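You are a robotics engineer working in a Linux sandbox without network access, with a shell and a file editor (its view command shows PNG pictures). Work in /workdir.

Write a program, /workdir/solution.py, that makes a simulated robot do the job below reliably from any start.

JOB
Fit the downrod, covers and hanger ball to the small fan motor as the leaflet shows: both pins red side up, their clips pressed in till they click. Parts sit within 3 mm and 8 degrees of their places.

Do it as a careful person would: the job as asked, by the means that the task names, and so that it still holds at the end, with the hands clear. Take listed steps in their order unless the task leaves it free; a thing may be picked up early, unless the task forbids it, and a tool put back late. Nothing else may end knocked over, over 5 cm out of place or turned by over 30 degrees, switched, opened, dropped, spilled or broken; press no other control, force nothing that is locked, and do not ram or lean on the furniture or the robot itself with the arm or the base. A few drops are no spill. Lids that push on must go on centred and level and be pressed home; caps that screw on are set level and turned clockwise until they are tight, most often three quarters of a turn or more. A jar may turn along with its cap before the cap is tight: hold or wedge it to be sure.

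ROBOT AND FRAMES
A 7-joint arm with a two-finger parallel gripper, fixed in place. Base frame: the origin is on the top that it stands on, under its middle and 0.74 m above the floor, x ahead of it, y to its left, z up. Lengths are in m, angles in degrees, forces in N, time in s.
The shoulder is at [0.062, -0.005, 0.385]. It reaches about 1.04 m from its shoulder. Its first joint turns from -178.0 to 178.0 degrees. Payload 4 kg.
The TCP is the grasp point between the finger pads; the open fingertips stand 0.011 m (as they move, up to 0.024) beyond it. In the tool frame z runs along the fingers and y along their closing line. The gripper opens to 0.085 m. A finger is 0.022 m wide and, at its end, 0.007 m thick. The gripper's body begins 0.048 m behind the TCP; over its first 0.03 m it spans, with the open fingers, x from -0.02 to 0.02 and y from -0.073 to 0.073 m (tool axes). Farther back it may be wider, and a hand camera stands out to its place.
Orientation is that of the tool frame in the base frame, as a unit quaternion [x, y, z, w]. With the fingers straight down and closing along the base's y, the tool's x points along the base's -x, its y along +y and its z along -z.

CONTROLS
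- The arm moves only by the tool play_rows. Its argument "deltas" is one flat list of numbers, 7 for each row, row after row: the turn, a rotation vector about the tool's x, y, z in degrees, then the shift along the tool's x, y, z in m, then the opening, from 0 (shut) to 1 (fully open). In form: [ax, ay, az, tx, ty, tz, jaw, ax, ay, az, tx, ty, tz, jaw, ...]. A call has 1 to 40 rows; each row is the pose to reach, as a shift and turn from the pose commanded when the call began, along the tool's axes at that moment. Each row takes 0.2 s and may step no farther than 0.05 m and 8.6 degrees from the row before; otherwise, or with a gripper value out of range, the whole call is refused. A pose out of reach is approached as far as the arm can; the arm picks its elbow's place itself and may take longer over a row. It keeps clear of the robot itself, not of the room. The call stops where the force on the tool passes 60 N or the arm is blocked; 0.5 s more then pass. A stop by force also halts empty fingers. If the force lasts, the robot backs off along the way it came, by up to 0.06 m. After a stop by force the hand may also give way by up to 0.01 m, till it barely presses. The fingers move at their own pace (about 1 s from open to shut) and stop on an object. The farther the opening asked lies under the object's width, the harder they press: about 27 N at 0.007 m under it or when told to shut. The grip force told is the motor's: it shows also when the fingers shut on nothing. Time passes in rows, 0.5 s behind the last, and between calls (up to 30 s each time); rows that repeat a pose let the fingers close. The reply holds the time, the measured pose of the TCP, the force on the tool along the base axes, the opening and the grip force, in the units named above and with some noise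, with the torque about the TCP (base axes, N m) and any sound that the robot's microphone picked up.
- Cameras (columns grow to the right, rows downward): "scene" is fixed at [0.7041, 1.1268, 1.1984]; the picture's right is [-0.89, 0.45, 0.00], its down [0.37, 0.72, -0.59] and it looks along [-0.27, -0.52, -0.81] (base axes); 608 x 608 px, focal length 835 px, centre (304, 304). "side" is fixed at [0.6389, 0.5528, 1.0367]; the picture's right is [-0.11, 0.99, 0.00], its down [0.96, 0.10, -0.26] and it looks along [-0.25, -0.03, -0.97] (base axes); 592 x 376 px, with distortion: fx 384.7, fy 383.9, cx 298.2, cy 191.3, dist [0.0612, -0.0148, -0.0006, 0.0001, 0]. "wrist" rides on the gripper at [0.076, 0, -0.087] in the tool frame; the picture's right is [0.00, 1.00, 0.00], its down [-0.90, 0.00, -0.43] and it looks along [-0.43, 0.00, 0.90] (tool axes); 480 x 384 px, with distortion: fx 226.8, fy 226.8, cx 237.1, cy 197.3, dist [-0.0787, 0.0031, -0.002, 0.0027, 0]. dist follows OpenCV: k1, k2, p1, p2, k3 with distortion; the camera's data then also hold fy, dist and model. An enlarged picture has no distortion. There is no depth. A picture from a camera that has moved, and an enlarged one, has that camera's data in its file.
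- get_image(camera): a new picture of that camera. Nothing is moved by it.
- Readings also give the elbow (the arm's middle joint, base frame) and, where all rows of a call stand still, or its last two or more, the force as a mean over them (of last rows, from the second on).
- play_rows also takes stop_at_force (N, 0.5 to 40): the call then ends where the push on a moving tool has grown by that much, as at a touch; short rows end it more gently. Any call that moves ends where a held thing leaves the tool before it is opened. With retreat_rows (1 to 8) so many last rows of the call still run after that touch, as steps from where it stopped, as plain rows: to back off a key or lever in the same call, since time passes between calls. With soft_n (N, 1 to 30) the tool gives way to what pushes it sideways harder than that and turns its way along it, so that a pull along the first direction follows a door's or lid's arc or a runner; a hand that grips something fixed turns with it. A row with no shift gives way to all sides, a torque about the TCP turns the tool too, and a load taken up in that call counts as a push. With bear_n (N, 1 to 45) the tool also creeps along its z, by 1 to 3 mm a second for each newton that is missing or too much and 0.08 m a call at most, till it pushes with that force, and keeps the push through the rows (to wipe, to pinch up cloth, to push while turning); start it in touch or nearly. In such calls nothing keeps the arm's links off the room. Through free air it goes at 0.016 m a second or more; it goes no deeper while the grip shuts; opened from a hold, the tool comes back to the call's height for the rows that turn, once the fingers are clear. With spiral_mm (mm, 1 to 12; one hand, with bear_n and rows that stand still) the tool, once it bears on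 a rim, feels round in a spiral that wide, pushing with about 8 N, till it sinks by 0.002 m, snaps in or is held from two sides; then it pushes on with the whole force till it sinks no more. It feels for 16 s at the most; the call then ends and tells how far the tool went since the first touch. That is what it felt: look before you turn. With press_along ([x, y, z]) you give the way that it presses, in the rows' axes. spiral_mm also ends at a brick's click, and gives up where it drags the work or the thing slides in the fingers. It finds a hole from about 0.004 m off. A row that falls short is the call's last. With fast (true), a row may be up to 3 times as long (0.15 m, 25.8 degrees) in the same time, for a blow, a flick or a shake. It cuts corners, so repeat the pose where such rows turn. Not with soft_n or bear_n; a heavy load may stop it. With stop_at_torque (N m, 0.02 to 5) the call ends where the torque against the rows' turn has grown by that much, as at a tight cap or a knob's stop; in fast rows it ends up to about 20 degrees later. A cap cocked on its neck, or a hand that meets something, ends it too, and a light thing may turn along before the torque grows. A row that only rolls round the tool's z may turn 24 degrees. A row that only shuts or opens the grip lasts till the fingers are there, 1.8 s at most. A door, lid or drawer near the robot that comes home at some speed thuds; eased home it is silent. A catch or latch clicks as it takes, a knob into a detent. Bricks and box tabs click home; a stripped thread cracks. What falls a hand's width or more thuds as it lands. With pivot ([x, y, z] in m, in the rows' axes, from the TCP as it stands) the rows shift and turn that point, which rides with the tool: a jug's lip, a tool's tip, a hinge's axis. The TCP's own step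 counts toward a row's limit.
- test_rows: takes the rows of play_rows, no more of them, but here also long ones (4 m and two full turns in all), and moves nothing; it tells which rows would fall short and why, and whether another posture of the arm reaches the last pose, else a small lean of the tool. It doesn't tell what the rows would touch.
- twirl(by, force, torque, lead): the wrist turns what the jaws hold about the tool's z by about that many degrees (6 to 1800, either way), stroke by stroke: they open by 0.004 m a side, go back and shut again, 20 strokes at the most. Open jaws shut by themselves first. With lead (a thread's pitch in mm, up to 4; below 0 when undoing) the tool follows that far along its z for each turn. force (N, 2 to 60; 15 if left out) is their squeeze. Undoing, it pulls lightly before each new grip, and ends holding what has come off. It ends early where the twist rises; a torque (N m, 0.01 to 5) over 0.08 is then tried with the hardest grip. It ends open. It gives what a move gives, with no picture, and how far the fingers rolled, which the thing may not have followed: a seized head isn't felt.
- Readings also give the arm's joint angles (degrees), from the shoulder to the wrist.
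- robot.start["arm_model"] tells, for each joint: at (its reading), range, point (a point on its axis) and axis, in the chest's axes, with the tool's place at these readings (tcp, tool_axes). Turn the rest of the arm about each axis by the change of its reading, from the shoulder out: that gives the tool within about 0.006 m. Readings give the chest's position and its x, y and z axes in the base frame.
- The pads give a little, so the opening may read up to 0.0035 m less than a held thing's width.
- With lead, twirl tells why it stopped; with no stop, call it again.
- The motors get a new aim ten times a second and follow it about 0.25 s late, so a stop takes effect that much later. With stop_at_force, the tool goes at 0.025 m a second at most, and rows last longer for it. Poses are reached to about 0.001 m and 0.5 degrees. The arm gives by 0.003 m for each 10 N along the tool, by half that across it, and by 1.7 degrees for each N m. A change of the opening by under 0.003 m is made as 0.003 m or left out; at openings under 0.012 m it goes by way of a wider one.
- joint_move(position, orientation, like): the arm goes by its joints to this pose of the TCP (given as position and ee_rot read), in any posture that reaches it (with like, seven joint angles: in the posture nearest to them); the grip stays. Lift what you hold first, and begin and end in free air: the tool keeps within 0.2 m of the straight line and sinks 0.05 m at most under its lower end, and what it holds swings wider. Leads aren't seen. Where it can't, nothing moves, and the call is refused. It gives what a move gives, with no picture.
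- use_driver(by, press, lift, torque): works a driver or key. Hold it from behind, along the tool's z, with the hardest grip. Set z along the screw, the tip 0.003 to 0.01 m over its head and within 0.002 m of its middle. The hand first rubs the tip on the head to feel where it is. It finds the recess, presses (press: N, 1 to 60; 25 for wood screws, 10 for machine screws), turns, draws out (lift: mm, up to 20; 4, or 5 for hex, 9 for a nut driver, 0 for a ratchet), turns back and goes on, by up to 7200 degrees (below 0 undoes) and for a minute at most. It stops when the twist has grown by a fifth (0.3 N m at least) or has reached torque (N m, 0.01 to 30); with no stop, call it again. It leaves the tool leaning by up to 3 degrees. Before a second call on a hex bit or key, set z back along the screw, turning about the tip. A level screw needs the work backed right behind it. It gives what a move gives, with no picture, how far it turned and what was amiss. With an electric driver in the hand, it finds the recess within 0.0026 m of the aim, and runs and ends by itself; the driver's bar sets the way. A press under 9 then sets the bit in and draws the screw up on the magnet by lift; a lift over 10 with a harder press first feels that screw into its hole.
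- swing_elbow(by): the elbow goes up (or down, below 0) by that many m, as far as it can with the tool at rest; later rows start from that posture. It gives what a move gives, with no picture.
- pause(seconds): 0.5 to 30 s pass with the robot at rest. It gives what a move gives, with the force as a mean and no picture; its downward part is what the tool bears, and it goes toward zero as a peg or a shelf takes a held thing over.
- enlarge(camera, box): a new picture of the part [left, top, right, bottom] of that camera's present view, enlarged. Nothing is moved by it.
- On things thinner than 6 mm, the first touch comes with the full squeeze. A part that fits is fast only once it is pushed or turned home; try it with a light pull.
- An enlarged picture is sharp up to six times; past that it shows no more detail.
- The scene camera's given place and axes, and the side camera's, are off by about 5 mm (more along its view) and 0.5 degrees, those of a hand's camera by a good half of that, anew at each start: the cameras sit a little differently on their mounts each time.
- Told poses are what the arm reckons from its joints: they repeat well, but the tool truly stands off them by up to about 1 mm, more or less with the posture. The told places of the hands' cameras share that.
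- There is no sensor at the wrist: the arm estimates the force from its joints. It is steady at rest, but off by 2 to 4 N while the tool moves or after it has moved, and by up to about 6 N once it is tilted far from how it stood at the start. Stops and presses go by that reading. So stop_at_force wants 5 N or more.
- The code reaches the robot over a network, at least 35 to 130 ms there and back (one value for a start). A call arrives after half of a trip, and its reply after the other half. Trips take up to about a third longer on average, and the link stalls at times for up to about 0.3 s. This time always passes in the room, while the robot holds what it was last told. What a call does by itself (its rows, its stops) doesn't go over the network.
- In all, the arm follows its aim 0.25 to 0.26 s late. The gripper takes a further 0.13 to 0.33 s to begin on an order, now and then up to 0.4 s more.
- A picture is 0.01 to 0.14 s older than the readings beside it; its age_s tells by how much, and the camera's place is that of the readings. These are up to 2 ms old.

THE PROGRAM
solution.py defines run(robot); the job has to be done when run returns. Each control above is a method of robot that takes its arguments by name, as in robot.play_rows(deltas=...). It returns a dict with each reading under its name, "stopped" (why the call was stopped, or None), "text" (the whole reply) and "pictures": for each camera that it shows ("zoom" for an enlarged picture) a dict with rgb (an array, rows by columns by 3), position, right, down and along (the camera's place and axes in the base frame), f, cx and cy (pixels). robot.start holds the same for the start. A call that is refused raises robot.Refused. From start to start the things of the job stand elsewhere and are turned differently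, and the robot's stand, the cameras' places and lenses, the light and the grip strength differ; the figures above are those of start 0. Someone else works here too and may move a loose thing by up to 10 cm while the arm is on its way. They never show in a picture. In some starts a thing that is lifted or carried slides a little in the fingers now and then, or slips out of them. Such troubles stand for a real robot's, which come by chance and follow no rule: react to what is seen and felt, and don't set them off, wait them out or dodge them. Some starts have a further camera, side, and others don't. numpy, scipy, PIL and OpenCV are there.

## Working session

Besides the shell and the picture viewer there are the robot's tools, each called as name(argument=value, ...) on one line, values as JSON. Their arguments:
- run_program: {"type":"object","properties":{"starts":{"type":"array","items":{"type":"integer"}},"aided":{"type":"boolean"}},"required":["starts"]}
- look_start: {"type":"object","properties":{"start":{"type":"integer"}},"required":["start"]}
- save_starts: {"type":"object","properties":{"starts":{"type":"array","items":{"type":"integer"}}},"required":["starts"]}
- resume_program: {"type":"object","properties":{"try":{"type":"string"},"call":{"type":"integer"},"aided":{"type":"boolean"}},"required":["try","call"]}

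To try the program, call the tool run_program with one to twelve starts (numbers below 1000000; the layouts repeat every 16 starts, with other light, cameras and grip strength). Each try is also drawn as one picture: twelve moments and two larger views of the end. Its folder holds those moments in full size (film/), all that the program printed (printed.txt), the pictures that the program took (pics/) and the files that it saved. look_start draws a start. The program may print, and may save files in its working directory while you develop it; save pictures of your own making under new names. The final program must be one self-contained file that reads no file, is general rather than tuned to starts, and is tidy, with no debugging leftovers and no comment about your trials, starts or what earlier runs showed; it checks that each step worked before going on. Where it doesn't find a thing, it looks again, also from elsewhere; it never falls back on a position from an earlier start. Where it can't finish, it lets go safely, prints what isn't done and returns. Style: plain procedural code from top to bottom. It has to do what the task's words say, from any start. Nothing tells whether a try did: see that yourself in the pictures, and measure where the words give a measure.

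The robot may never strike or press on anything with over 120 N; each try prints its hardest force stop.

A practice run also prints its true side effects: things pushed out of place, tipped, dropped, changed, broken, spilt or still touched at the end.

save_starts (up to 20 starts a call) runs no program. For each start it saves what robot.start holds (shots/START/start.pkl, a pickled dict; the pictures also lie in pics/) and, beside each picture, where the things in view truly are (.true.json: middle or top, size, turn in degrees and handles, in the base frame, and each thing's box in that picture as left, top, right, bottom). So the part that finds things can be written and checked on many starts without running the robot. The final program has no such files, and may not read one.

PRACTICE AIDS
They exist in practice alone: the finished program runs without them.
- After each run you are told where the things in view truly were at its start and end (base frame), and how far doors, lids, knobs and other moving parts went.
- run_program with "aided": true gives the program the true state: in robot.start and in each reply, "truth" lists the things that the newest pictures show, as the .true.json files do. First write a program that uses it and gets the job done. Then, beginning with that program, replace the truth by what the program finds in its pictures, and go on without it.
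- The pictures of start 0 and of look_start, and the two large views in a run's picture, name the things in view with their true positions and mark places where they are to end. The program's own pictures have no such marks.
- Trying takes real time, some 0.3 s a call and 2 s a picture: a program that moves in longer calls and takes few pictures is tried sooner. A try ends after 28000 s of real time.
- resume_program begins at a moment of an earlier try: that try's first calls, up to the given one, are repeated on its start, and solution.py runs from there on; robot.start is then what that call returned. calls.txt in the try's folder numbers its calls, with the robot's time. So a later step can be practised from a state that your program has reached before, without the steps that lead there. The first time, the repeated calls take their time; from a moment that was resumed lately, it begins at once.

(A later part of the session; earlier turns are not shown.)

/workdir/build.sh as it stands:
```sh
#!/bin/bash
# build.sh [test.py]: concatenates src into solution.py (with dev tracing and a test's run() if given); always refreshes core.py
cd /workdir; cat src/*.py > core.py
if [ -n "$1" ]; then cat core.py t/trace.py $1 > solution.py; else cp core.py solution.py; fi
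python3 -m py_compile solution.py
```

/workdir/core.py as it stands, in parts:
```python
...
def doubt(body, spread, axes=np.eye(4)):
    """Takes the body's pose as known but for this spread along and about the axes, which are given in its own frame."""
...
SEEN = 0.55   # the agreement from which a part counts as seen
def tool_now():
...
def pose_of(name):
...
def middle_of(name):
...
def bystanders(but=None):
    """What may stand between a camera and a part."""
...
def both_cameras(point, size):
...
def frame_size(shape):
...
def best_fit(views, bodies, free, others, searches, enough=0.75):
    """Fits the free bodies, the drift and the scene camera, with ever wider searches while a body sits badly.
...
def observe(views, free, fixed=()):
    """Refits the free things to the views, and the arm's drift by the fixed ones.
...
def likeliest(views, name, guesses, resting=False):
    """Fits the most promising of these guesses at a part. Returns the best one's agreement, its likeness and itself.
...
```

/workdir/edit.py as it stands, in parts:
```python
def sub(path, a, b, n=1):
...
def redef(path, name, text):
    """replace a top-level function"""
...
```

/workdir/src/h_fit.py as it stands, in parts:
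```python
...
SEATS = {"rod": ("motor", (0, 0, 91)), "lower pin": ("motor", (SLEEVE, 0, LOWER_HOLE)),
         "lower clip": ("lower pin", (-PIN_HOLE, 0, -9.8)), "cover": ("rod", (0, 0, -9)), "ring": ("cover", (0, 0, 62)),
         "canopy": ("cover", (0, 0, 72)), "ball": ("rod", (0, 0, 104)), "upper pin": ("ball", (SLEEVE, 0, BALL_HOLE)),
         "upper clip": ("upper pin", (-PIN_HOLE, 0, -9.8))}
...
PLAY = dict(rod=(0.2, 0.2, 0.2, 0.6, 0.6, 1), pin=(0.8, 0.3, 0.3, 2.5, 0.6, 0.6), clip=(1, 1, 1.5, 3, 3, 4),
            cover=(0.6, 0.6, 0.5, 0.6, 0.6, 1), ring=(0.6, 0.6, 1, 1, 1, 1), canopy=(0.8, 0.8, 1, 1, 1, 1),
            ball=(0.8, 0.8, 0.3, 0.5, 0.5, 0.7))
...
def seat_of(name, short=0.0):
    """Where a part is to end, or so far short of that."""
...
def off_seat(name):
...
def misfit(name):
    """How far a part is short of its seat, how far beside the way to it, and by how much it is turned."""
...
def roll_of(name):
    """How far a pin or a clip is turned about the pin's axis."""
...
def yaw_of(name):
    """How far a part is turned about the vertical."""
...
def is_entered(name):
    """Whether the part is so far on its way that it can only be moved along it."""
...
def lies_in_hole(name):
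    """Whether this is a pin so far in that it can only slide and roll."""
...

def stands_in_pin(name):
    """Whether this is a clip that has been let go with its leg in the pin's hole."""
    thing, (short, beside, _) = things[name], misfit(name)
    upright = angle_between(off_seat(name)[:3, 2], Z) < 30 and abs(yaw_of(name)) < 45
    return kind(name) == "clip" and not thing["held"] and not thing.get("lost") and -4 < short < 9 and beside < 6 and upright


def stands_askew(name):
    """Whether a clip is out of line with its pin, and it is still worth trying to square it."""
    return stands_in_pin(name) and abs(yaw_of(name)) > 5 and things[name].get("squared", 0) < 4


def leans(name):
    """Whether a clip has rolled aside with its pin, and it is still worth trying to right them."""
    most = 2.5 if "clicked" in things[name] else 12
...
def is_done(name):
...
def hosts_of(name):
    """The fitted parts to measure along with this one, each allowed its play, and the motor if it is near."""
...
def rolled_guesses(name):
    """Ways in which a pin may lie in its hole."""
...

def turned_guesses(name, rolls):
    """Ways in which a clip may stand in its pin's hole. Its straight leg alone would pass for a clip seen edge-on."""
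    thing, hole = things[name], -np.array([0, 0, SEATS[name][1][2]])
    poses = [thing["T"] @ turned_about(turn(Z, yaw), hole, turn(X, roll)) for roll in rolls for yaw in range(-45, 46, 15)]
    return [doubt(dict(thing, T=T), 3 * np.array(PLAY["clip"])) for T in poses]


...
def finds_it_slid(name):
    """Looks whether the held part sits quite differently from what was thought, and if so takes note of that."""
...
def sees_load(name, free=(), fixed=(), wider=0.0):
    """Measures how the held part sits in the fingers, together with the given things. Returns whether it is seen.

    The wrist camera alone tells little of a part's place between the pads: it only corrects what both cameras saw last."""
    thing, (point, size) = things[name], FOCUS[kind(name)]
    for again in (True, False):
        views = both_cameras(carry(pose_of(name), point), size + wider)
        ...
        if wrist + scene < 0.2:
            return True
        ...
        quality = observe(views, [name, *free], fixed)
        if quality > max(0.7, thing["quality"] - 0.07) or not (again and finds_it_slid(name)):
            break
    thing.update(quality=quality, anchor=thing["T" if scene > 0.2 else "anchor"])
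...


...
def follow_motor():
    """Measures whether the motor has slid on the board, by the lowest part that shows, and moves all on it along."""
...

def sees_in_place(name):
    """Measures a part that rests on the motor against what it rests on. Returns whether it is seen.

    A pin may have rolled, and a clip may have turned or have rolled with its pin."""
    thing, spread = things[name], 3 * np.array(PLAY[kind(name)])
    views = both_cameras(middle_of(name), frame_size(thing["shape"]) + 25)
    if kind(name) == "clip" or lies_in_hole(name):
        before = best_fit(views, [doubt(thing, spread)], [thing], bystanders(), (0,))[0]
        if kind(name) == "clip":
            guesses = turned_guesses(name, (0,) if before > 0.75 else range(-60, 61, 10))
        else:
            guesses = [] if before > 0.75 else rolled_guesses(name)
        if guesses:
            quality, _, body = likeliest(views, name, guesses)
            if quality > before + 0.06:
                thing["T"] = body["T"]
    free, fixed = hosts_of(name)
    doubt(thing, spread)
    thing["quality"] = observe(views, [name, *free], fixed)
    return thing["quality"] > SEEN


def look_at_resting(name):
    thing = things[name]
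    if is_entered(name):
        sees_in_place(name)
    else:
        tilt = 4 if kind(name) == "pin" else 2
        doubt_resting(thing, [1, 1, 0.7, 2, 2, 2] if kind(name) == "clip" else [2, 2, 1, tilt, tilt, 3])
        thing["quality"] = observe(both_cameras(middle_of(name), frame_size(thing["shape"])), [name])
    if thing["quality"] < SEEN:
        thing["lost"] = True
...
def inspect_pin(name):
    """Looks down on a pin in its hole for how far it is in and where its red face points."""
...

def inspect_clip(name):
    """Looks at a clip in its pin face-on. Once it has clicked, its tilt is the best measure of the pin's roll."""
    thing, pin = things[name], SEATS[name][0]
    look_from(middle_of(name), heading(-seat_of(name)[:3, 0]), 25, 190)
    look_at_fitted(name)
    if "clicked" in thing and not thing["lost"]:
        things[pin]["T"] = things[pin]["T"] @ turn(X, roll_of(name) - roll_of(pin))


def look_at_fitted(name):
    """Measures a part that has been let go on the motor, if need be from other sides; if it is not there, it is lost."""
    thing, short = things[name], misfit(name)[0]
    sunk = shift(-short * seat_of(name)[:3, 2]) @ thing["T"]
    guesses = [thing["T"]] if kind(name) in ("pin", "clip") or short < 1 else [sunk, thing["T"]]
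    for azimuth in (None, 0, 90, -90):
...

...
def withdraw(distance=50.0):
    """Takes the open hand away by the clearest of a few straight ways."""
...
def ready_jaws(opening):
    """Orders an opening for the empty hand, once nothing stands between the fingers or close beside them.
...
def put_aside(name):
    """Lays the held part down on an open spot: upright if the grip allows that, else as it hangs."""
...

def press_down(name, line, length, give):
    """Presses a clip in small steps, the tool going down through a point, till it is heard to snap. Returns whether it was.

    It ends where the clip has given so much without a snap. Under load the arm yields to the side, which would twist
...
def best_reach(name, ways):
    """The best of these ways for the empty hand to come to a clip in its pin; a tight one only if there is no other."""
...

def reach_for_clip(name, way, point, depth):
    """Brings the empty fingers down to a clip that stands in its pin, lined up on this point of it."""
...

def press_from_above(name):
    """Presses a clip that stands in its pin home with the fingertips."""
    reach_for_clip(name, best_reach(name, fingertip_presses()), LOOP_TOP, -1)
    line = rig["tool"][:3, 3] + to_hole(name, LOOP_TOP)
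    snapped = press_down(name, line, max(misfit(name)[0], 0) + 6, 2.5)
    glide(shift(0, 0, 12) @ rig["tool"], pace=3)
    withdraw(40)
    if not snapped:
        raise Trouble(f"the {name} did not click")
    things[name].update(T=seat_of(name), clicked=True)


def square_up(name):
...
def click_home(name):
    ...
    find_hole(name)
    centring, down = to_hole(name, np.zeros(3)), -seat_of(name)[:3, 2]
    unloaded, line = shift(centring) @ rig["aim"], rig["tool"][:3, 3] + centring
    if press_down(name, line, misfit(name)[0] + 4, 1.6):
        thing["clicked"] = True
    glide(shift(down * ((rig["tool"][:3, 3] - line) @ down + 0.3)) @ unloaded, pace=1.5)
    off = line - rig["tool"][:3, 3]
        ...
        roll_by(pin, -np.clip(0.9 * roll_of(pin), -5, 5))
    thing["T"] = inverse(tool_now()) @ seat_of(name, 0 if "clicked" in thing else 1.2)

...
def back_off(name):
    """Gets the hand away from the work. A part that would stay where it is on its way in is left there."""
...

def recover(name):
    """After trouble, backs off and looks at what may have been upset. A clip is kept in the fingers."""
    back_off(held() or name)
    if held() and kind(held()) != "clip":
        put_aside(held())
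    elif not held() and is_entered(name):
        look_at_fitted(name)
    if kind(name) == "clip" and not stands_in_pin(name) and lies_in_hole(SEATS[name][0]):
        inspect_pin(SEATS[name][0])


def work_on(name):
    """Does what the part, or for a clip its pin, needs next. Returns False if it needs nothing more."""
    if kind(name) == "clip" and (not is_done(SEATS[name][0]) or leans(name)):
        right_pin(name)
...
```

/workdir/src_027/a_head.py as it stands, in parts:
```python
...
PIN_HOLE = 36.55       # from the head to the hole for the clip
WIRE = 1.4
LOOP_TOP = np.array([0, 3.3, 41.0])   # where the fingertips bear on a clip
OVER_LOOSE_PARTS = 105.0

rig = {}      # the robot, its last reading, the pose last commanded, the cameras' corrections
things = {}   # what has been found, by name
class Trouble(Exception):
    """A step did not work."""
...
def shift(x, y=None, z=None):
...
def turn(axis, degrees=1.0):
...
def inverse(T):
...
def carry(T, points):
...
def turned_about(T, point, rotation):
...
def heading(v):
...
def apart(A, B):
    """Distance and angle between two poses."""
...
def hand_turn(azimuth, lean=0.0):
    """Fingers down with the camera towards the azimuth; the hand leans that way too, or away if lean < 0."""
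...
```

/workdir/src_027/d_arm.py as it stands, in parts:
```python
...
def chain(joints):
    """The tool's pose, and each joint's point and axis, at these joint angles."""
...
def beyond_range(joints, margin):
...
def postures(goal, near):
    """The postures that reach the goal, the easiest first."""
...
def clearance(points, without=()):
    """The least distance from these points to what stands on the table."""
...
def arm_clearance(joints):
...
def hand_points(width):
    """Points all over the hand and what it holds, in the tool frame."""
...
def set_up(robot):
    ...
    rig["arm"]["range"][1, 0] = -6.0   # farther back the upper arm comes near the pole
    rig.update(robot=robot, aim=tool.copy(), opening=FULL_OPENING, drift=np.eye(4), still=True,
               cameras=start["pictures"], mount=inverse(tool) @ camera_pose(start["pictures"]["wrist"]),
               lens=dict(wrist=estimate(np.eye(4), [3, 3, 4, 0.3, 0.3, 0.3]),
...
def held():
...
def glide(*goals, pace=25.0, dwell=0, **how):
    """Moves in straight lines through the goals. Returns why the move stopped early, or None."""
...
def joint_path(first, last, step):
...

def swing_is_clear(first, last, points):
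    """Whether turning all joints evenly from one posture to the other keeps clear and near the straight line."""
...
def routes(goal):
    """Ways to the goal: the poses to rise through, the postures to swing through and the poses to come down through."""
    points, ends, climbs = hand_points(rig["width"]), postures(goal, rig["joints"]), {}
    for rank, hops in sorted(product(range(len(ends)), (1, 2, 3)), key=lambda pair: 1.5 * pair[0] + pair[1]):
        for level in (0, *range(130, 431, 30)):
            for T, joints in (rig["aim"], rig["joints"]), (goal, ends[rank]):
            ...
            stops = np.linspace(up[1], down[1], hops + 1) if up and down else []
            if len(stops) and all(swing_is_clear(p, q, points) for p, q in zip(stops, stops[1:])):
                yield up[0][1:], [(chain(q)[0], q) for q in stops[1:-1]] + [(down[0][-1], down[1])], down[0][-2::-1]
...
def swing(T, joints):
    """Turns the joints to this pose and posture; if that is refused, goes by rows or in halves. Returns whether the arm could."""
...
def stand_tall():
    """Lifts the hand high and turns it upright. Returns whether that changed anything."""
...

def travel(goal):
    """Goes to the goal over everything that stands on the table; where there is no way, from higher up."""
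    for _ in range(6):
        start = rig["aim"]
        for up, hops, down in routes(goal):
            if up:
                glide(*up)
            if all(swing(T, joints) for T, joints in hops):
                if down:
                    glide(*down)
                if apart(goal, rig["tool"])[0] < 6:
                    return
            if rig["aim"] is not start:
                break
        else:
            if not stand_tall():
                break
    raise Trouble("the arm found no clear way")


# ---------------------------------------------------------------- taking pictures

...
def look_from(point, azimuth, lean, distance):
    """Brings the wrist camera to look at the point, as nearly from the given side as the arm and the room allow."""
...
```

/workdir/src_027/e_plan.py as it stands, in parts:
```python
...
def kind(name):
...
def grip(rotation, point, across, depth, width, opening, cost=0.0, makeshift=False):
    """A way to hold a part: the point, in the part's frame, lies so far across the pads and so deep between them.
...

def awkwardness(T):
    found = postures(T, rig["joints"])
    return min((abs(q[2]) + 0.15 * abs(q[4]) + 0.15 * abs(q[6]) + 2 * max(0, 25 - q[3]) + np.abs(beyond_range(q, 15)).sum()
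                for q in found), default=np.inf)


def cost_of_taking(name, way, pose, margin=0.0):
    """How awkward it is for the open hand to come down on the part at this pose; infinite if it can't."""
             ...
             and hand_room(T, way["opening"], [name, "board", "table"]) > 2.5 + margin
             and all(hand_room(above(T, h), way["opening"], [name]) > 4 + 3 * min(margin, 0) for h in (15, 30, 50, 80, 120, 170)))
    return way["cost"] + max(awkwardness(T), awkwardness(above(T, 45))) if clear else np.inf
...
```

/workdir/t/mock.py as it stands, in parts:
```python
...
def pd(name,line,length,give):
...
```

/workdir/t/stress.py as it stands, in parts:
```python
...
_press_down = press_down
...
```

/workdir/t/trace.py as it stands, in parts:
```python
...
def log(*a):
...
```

```bash
cd /workdir; cat > e1.py <<'E'
from edit import *
# ---- travel
redef('d_arm.py','swing_is_clear','''
def swing_is_clear(first, last, points, wide=False):
    """Whether turning all joints evenly from one posture to the other keeps clear and near the straight line.

    A wide berth is kept all the way; a narrow one may shrink towards the ends."""
    path = joint_path(first, last, 3)
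    poses = [chain(q)[0] for q in path]
    track = np.array([T[:3, 3] for T in poses])
    line = np.linspace(track[0], track[-1], 20)
    if np.linalg.norm(track[:, None] - line, axis=2).min(axis=1).max() > 170:
        return False
    if track[:, 2].min() < min(track[0, 2], track[-1, 2]) - 40:
        return False
    if np.ptp(track[:, :2], axis=0).max() > 80 and min(carry(T, points)[:, 2].min() for T in poses) < OVER_LOOSE_PARTS:
        return False
    arm_room, length = min(0.0, arm_clearance(first) - 1), sum(sum(apart(A, B)) for A, B in zip(poses, poses[1:]))
    for T, q in zip(poses, path):
        from_ends = min(sum(apart(T, end)) for end in (poses[0], poses[-1]))
        berth = min(48, 8 + length / 4) if wide else min(18, 8 + from_ends / 5)
        if clearance(carry(T, points)) < berth or arm_clearance(q) < arm_room:
            return False
    return True
''')
sub('d_arm.py','''    for rank, hops in sorted(product(range(len(ends)), (1, 2, 3)), key=lambda pair: 1.5 * pair[0] + pair[1]):
''','''    choices = product(range(len(ends)), (1, 2, 3), (True, False))
    for rank, hops, wide in sorted(choices, key=lambda choice: np.dot(choice, [1.5, 1, -1.2])):
''')
sub('d_arm.py','all(swing_is_clear(p, q, points) for p, q in zip(stops, stops[1:]))','all(swing_is_clear(p, q, points, wide) for p, q in zip(stops, stops[1:]))')
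redef('d_arm.py','travel','''
def travel(goal):
    """Goes to the goal over everything that stands on the table; where there is no way, from higher up."""
    for _ in range(8):
        start = rig["aim"]
        for up, hops, down in routes(goal):
            if up:
                glide(*up)
            if swing_is_clear(rig["joints"], hops[0][1], hand_points(rig["width"])) and all(swing(*hop) for hop in hops):
                if down:
                    glide(*down)
                if apart(goal, rig["tool"])[0] < 6:
                    return
            if rig["aim"] is not start:
                break
        else:
            if not stand_tall():
                break
    rig["barred"].append(goal)
    raise Trouble("the arm found no clear way")
''')
sub('d_arm.py','drift=np.eye(4), still=True,\n','drift=np.eye(4), still=True, barred=[],\n')
redef('e_plan.py','awkwardness','''
def awkwardness(T):
    """How strained the arm's easiest posture is; much more near a pose to which no way was found before."""
    strains = [abs(q[2]) + 0.15 * abs(q[4]) + 0.15 * abs(q[6]) + 2 * max(0, 25 - q[3]) + np.abs(beyond_range(q, 15)).sum()
               for q in postures(T, rig["joints"])]
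    return min(strains, default=np.inf) + 300 * sum(sum(apart(T, pose)) < 20 for pose in rig["barred"])
''')
sub('e_plan.py','for h in (15, 30, 50, 80, 120, 170)))','for h in range(15, 200, 18)))')

# ---- clips
sub('a_head.py','LOOP_TOP = np.array([0, 3.3, 41.0])   # where the fingertips bear on a clip\n','CLIP_PIVOT = np.array([0, 0, 9.8])     # the point of a clip\'s straight leg that ends on the pin\'s axis\nCLIP_LOOP = np.array([0, 3.2, 34.0])   # the middle of its loop\n')
sub('h_fit.py','(-PIN_HOLE, 0, -9.8))','-PIN_HOLE * X - CLIP_PIVOT)',0)
redef('e_plan.py','fingertip_presses','''
def fingertip_presses(slant):
    """Ways to set the fingertips astride a clip's loop, which lies at this slant from the pin's axis.

    A narrow gap holds the loop without wedging it round."""
    ways = [grip(hand_turn(90 + 90 * side, side * lean), 41.1 * Z, -across * side, 0, 5, 5, 3 * lean + across + 6 * (side < 0))
            for lean, across, side in product((0, 4, 7, 10, 14), (0, 4, 7), (1, -1))]
    return [dict(way, T=turned_about(way["T"], CLIP_PIVOT, turn(X, slant))) for way in ways]
''')
redef('h_fit.py','stands_in_pin','''
def stands_in_pin(name):
    """Whether this is a clip that has been let go with its leg in the pin's hole, however the pin has rolled."""
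    if kind(name) != "clip" or things[name]["held"] or things[name].get("lost"):
        return False
    *aside, along = carry(inverse(off_seat(name)), CLIP_PIVOT)
    return np.hypot(*aside) < 4 and 3 < along < 14
''')
redef('h_fit.py','stands_askew','''
def stands_askew(name):
    """Whether a clip is out of line with its pin, and it is still worth trying to square it."""
    thing = things[name]
    most, tries = (5, 4) if "clicked" in thing else (14, 2)
    return stands_in_pin(name) and abs(yaw_of(name)) > most and thing.get("squared", 0) < tries
''')
redef('h_fit.py','needs_righting' if False else 'leans','''
def needs_pin_set(name):
    """Whether the pin has to be set right for this clip: it is not home, or it has rolled aside with the clip.

    The lower pin is out of sight later on, so it is left with the least roll."""
    thing, pin = things[name], SEATS[name][0]
    if not stands_in_pin(name):
        return not is_done(pin)
    most = 20 if "clicked" not in thing else 2.5 if pin == "lower pin" else 4.5
    return misfit(pin)[0] > 2.2 or abs(roll_of(name)) > most and thing.get("righted", 0) < 3
''')
redef('h_fit.py','turned_guesses','''
def standing_guesses(name, rolls):
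    """Ways in which a clip may stand in its pin's hole. Its straight leg alone would pass for a clip seen edge-on."""
    poses = [seat_of(name, 0.5) @ turned_about(turn(Z, yaw), CLIP_PIVOT, turn(X, roll))
             for roll in rolls for yaw in range(-45, 46, 15)]
    return [doubt(dict(things[name], T=T), [1, 1, 1, 8, 4, 10], shift(CLIP_PIVOT)) for T in poses]
''')
sub('h_fit.py','''        if quality > max(0.7, thing["quality"] - 0.07) or not (again and finds_it_slid(name)):
''','''        edge_on = kind(name) == "clip" and scene <= 0.2
        if quality > max(0.7, thing["quality"] - 0.07) or edge_on or not (again and finds_it_slid(name)):
''')
redef('h_fit.py','sees_in_place','''
def sees_in_place(name):
    """Measures a part that rests on the motor against what it rests on. Returns whether it is seen."""
    thing, spread = things[name], 3 * np.array(PLAY[kind(name)])
    views = both_cameras(middle_of(name), frame_size(thing["shape"]) + 25)
    if lies_in_hole(name) and (before := best_fit(views, [doubt(thing, spread)], [thing], bystanders(), (0,))[0]) < 0.75:
        quality, _, body = likeliest(views, name, rolled_guesses(name))
        if quality > before + 0.06:
            thing["T"] = body["T"]
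    free, fixed = hosts_of(name)
    doubt(thing, spread)
    thing["quality"] = observe(views, [name, *free], fixed)
    return thing["quality"] > SEEN


def sees_standing(name):
    """Measures how a clip stands in its pin, which is also the best measure of the pin's roll. Returns whether it does."""
    thing, pin = things[name], SEATS[name][0]
    views = both_cameras(carry(seat_of(name), 18 * Z), 100)
    quality, _, body = likeliest(views, name, standing_guesses(name, (-10, 0, 10)))
    if quality < 0.8:
        quality, _, body = likeliest(views, name, standing_guesses(name, range(-110, 111, 10)))
    thing.update(T=body["T"], lost=quality < 0.7)
    if not stands_in_pin(name):
        return False
    things[pin]["T"] = things[pin]["T"] @ turn(X, roll_of(name) - roll_of(pin) + (0 if "clicked" in thing else 5))
    free, fixed = hosts_of(name)
    doubt(thing, PLAY["clip"], shift(CLIP_PIVOT))
    thing["quality"] = observe(views, [name, *free], fixed)
    return stands_in_pin(name)
''')
redef('h_fit.py','inspect_clip','''
def inspect_clip(name):
    """Looks face-on at a clip that should stand in its pin. One that has clicked can't have left it."""
    for azimuth, lean in (0, 25), (35, 25), (-35, 5):
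        look_from(carry(seat_of(name), 20 * Z), heading(-seat_of(name)[:3, 0]) + azimuth, lean, 190)
        follow_motor()
        if sees_standing(name):
            return
    things[name].update(T=seat_of(name), lost="clicked" not in things[name])
    inspect_pin(SEATS[name][0])
''')
sub('h_fit.py','if kind(name) in ("pin", "clip") or short < 1 else','if kind(name) == "pin" or short < 1 else')
redef('h_fit.py','press_down','''
def press_down(name, line, down, length):
    """Presses a clip in small steps, the tool going through a point and so far beyond it. Returns whether it was heard to snap.

    Under load the arm yields to the side, which would twist the clip; each step makes up for that."""
    bias, rig["heard"] = rig["force"], ""
    for _ in range(40):
        off = line - rig["tool"][:3, 3]
        if "snap" in rig["heard"]:
            things[name].update(clicked=True, righted=0, squared=0)
        if "snap" in rig["heard"] or np.linalg.norm(rig["force"] - bias) > 33 or -off @ down > length:
            break
        glide(shift(off + (1.2 - off @ down) * down) @ rig["aim"], pace=0.7)
    return "clicked" in things[name]
''')
redef('h_fit.py','to_hole','''
def to_hole(name):
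    """The level step that would bring a clip's tip to where it belongs, once the pin is fully home."""
    seat = seat_of(name) @ shift(-max(0.0, misfit(SEATS[name][0])[0] - 0.6), 0, 0)
    return -seat[:3, :2] @ (inverse(seat) @ pose_of(name))[:2, 3]
''')
redef('h_fit.py','reach_for_clip','''
def reach_for_clip(name, way, point, last):
    """Brings the empty fingers down to so high over a clip in its pin, lined up on this point of it.

    Returns where the tool would touch it."""
    def on_clip():
        return shift(carry(pose_of(name), point) - carry(seat_of(name), point)) @ seat_of(name) @ way["T"]

    ready_jaws(way["opening"])
    travel(shift(0, 0, 35) @ on_clip())
    for height, pace in (14, 2), (last, 0.8):
        follow_motor()
        glide(shift(0, 0, height) @ on_clip() @ inverse(tool_now()) @ rig["aim"], pace=pace, stop_at_force=8)
    return (on_clip() @ inverse(rig["drift"]))[:3, 3]
''')
redef('h_fit.py','press_from_above','''
def press_from_above(name):
    """Presses a clip that stands in its pin home with the fingertips, straight towards the pin's axis, or it would topple."""
    _, aside, up = carry(off_seat(name), CLIP_LOOP) - CLIP_PIVOT
    slant = -heading((up, aside))
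    way, down = best_reach(name, fingertip_presses(slant)), -(seat_of(name) @ turn(X, slant))[:3, 2]
    snapped = press_down(name, reach_for_clip(name, way, CLIP_PIVOT, 3), down, 4.5)
    glide(shift(-12 * down) @ rig["tool"], pace=3)
    withdraw(40)
    if not snapped:
        raise Trouble(f"the {name} did not click")
''')
sub('h_fit.py','centring, down = to_hole(name, np.zeros(3)), -seat_of(name)[:3, 2]','centring, down = to_hole(name), -seat_of(name)[:3, 2]')
sub('h_fit.py','''    if press_down(name, line, misfit(name)[0] + 4, 1.6):
        thing["clicked"] = True
''','''    snapped = press_down(name, line, down, misfit(name)[0] + 4.5)
''')
sub('h_fit.py','seat_of(name, 0 if "clicked" in thing else 1.2)','seat_of(name, 0 if snapped else 1.2)')
redef('h_fit.py','recover','''
def recover(name):
    """After trouble, backs off and looks at what may have been upset. A clip is kept in the fingers."""
    back_off(held() or name)
    if held() and kind(held()) != "clip":
        put_aside(held())
    if kind(name) != "clip":
        if not held() and is_entered(name):
            look_at_fitted(name)
    elif not held() and np.linalg.norm(off_seat(name)[:3, 3]) < 25:
        inspect_clip(name)
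    elif lies_in_hole(SEATS[name][0]):
        inspect_pin(SEATS[name][0])
''')
sub('h_fit.py','if kind(name) == "clip" and (not is_done(SEATS[name][0]) or leans(name)):','if kind(name) == "clip" and needs_pin_set(name):')
E
python3 e1.py && grep -n "LOOP_TOP\|leans(\|turned_guesses" src/*.py t/stress.py t/mock.py t/trace.py; cat t/mock.py
```

```text
# kinematic dry run of the whole job on true layouts: perfect vision, joint_move always follows `like`
import sys,time,core
from dev import *
class Mock:
    class Refused(Exception): pass
    def reply(s,T,q,w=None):
        s.T,s.q=T,q
        return {'position':T[:3,3]/1000,'ee_rot':Rotation.from_matrix(T[:3,:3]).as_quat(),'width':s.w/1000,'joint angles':q,'force':[0,0,0],'stopped':None,'heard':'snap'}
    def joint_move(s,position,like,orientation):
        T=shift(np.array(position)*1000); T[:3,:3]=Rotation.from_quat(orientation).as_matrix(); q=np.array(like)
        P=[chain(x)[0] for x in np.linspace(s.q,q,12)]
        s.notes.append((max(p[2,3] for p in P),max(p[2,2] for p in P),np.abs(q-s.q).max(),held(),np.round(q).astype(int)))
        return s.reply(T,q)
    def play_rows(s,deltas,**k):
        T0,q=s.T,s.q
        for r in np.reshape(deltas,(-1,7)):
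            T=T0@shift(r[3:6]*1000)@turn(r[:3]); q2=settle_near(T,q)
            if q2 is None or beyond_range(q2,-0.5).any(): s.bad.append((s.step,None if q2 is None else np.round(q2).astype(int)))
            q=q if q2 is None else q2
            if s.step in SEATS:
                w1=max(r[6]*85,s.hold)
                c=min(hand_room(T,w,[s.step]) for w in np.linspace(s.w,w1,1 if abs(w1-s.w)<1 else 8))
                if c<s.least.get(s.step,(9,))[0]: s.least[s.step]=(round(c,1),sys._getframe(2).f_code.co_name,sys._getframe(3).f_code.co_name)
        s.w=max(r[6]*85,s.hold)
        return s.reply(T,q)
    def pause(s,seconds): return s.reply(s.T,s.q)
core.observe=lambda *a,**k: 0.9
core.both_cameras=lambda *a: [None,None]
core.likeliest=lambda v,n,g,**k:(0,0,g[0])
core.best_fit=lambda *a,**k:(0.9,[])
core.recognise=lambda *a,**k: True
_share=core.share_in_sight
core.share_in_sight=lambda v,n: 1.0 if v is None else _share(v,n)
_st=core.stations_of
def st(name):
    r=_st(name)
    if 'clip' in name and r[0][2]!=44: print('   ',name,'station',r[0],core.shows_clip(name,[s for s in r if s[0]<0]),'cam',np.round(carry(inverse(kit()),camera_pose(rig['cameras']['scene'])[:3,3])))
    if name=='ball': print('    ball stations',len(r))
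    return r
core.stations_of=st
_pt=core.plan_taking
def pt_(name,goals,*a):
    r=_pt(name,goals,*a)
    if r and (r[2] is not None or r[1]['short']): print('   ',name,'relay' if r[2] is not None else 'short',pt(inverse(kit())@r[2]) if r[2] is not None else '',('makeshift' if r[0]['makeshift'] else ''),'w %.0f'%r[0]['width'],pt(r[0]['T']))
    return r
core.plan_taking=pt_
_pick=core.pick
def pick(name,way):
    m=rig['robot']; m.hold=0; m.next=way['width']; return _pick(name,way)
core.pick=pick
_sj=core.set_jaws
def sj(o):
    m=rig['robot']
    if sys._getframe(1).f_code.co_name=='_pick' or sys._getframe(1).f_code.co_name=='pick': m.hold=m.next
    _sj(o)
core.set_jaws=sj
import os
def click_home(name):
    push(name,0 if not os.environ.get('WEAK') else 1.5,5)
    if not os.environ.get('WEAK'): things[name]['clicked']=True
    if os.environ.get('ROLL'): rig['roll_next']=True
_ic=core.inspect_clip
def ic(name):
    _ic(name)
    if rig.pop('roll_next',0):
        pin=SEATS[name][0]; R=seat_of(pin)@turn(X,float(os.environ['ROLL']))@inverse(seat_of(pin))
        for n in (pin,name): things[n]['T']=R@things[n]['T']
core.inspect_clip=ic
_br=core.best_reach
def br(name,ways):
    w=_br(name,ways); print('   ',name,'reach',pt(w['T']),'cost %.0f'%w['cost']); return w
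core.best_reach=br
_pd=core.press_down
def pd(name,line,length,give):
    glide(shift(0,0,-1.5)@rig['aim']); return True
core.press_down=pd
core.click_home=click_home
for n in map(int,sys.argv[1:]):
    world(n); m=Mock(); m.T,m.q,m.w,m.hold,m.notes,m.bad=rig['tool'],rig['joints'],85,0,[],[]; rig['robot']=m; m.least={}
    for a,b in (('pin 1','lower pin'),('pin 2','upper pin'),('clip 1','lower clip'),('clip 2','upper clip')): things[b]=things.pop(a)
    t=time.process_time(); print("layout",n,flush=True)
    try:
        m.step='over'; over(-230,-50)
        for name in SEATS:
            m.step=name; m.notes=[]; fit_part(name)
            for z,up,dq,h,q in m.notes:
                if up>-0.2 or dq>250 or (h and z>450): print('   ',name,'held' if h else 'free','z %.0f up %.2f dq %.0f'%(z,up,dq),q)
    except Trouble as e: print('   FAILED',name,e)
    print('   least',{k:v for k,v in m.least.items() if v[0]<1})
    seen=set(); print('   bad',[b for b in m.bad if not (b[0] in seen or seen.add(b[0]))],'cpu %.0f'%(time.process_time()-t),flush=True)
```

```bash
cd /workdir; cat > e1.py <<'E'
from edit import *
sub('h_fit.py','''        if "snap" in rig["heard"]:
            things[name].update(clicked=True, righted=0, squared=0)
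        if "snap" in rig["heard"] or np''','''        if "snap" in rig["heard"] or np''')
sub('h_fit.py','''pace=0.7)
    return "clicked" in things[name]
''','''pace=0.7)
    if "snap" in rig["heard"]:
        things[name].update(clicked=True, righted=0, squared=0)
    return "clicked" in things[name]
''')
sub('h_fit.py','return misfit(pin)[0] > 2.2 or abs(roll_of(name)) > most and thing.get("righted", 0) < 3','return (misfit(pin)[0] > 2 or abs(roll_of(name)) > most) and thing.get("righted", 0) < 3')
sub('h_fit.py','''    things[name].update(T=seat_of(name), lost="clicked" not in things[name])
    inspect_pin(SEATS[name][0])
''','''    pin, place = SEATS[name]
    things[name]["lost"] = True
    inspect_pin(pin)
    things[name].update(T=things[pin]["T"] @ shift(place), lost="clicked" not in things[name])
''')
sub('/workdir/t/stress.py','''def press_down(name, line, length, give):
    if give < 2 and _todo.pop('weak ' + name, None): log('INJECT weak'); length = misfit(name)[0] - 2.5; give = -5
    return _press_down(name, line, length, give)''','''def press_down(name, line, down, length):
    if held() and _todo.pop('weak ' + name, None): log('INJECT weak'); length = misfit(name)[0] - 2.5
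    return _press_down(name, line, down, length)
for _n_ in _todo.get('skip', []): SEATS.pop(_n_)''')
sub('/workdir/t/mock.py','''def pd(name,line,length,give):
    glide(shift(0,0,-1.5)@rig['aim']); return True''','''def pd(name,line,down,length):
    glide(shift(line+1.5*down-rig['tool'][:3,3])@rig['aim']); things[name]['clicked']=True; return True
core.sees_standing=lambda n: True''')
E
python3 e1.py && ./build.sh t/stress.py && (WEAK=1 timeout 550 python3 -m t.mock 0 2 11 2>&1 | cut -c1-200 > /tmp/m1.txt &  WEAK=1 ROLL=-8 timeout 550 python3 -m t.mock 5 10 12 2>&1 | cut -c1-200 > /tmp/m2.txt; wait; cat /tmp/m1.txt /tmp/m2.txt)
```

```text
layout 0
    lower pin short   w 12 [18.61  0.   18.61] [  0.  18. 180.]
    lower clip reach [-8.7   6.85 64.79] [  0.5   -3.97 172.89] cost 25
    ring held z 457 up -0.34 dq 82 [ 47  18  14 117  50 -36 -12]
    ring held z 457 up -0.34 dq 82 [ 87  15  22 123 -32  -1  24]
    ball stations 5
    upper clip reach [ 0.    6.91 65.33] [  0.    0.  172.9] cost 6
   least {'lower pin': (0.4, 'push', 'slide_home'), 'lower clip': (-0.4, 'set_jaws', 'sj'), 'ring': (0.6, 'push', 'slide_home'), 'upper pin': (0.4, 'push', 'slide_home')}
   bad [] cpu 124
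layout 2
    lower clip reach [-6.98  6.83 64.67] [-179.13    6.95 -172.85] cost 25
    cover held z 468 up -0.43 dq 128 [-12   8   1 122  12   8 -14]
    ball stations 5
    upper clip reach [-0.    6.91 65.33] [ 180.     0.  -172.9] cost 0
   least {'lower pin': (0.2, 'set_jaws', 'sj'), 'lower clip': (-0.4, 'set_jaws', 'sj'), 'ring': (0.6, 'push', 'slide_home'), 'upper pin': (0.4, 'push', 'slide_home')}
   bad [] cpu 89
layout 11
    lower clip reach [-8.7   6.85 64.79] [  0.5   -3.97 172.89] cost 25
    ball stations 5
    upper clip reach [ 0.    6.91 65.33] [  0.    0.  172.9] cost 6
   least {'lower pin': (0.4, 'push', 'slide_home'), 'lower clip': (-0.4, 'set_jaws', 'sj'), 'ring': (0.6, 'push', 'slide_home'), 'upper pin': (0.4, 'push', 'slide_home')}
   bad [] cpu 105
layout 5
    lower pin relay [  81.39 -155.83   16.51] [-85.   -6.6   0. ]  w 12 [11.5   0.   21.75] [  0.   0. 180.]
    lower clip reach [-8.7  14.43 63.3 ] [  1.04  -3.86 164.87] cost 25
    ball stations 5
    upper pin relay [  84.13 -155.4    15.42] [-75.  -5.  90.]  w 14 [11.5  23.24 -0.  ] [ 0.  0. 90.]
    upper pin relay [  91.24 -151.24   16.51] [-45.   -6.6   0. ] makeshift w 11 [ 5.5  21.25 19.83] [-90. -45. 180.]
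    upper clip reach [ 0.   14.58 63.83] [  0.    0.  164.9] cost 6
   least {'lower pin': (0.4, 'push', 'slide_home'), 'lower clip': (-0.4, 'set_jaws', 'sj'), 'ring': (0.6, 'push', 'slide_home'), 'upper pin': (0.4, 'set_jaws', 'sj'), 'upper clip': (-0.0, 'set_jaws', 
   bad [] cpu 159
layout 10
    lower pin short   w 12 [18.61  0.   18.61] [  0.  18. 180.]
    lower clip reach [-8.7  14.43 63.3 ] [  1.04  -3.86 164.87] cost 25
    ball stations 5
    upper clip reach [ 0.   14.58 63.83] [  0.    0.  164.9] cost 6
   least {'lower pin': (0.4, 'push', 'slide_home'), 'lower clip': (-0.0, 'set_jaws', 'sj'), 'ring': (0.6, 'push', 'slide_home'), 'upper pin': (0.4, 'push', 'slide_home'), 'upper clip': (-0.0, 'set_jaw
   bad [] cpu 126
layout 12
    lower pin relay [133.02 -70.88  16.51] [35.  -6.6  0. ]  w 12 [11.5  -0.   23.25] [180.   0. 180.]
    lower clip reach [-8.7  14.43 63.3 ] [-178.96    3.86 -164.87] cost 19
    ball stations 5
    upper pin relay [ -70.88 -126.98   16.51] [55.  -6.6 -0. ] makeshift w 11 [  5.5  -17.14  22.73] [-90.  35. 180.]
    upper clip reach [-0.   14.58 63.83] [ 180.     0.  -164.9] cost 0
   least {'lower pin': (0.4, 'push', 'slide_home'), 'lower clip': (-0.4, 'set_jaws', 'sj'), 'ring': (0.6, 'push', 'slide_home'), 'upper pin': (0.4, 'push', 'slide_home'), 'upper clip': (-0.0, 'set_jaw
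   bad [] cpu 164
```

```bash
cd /workdir; python3 - <<'E'
import json
json.dump({str(s):{"weak lower clip":1,"weak upper clip":1,"skip":["cover","ring","canopy"]} for s in range(212,224)},open('stress.json','w'))
E
./build.sh t/stress.py; rm -rf src_029; cp -r src src_029; rm -rf runs/01[0-6]_*
```

```text
(no output)
```

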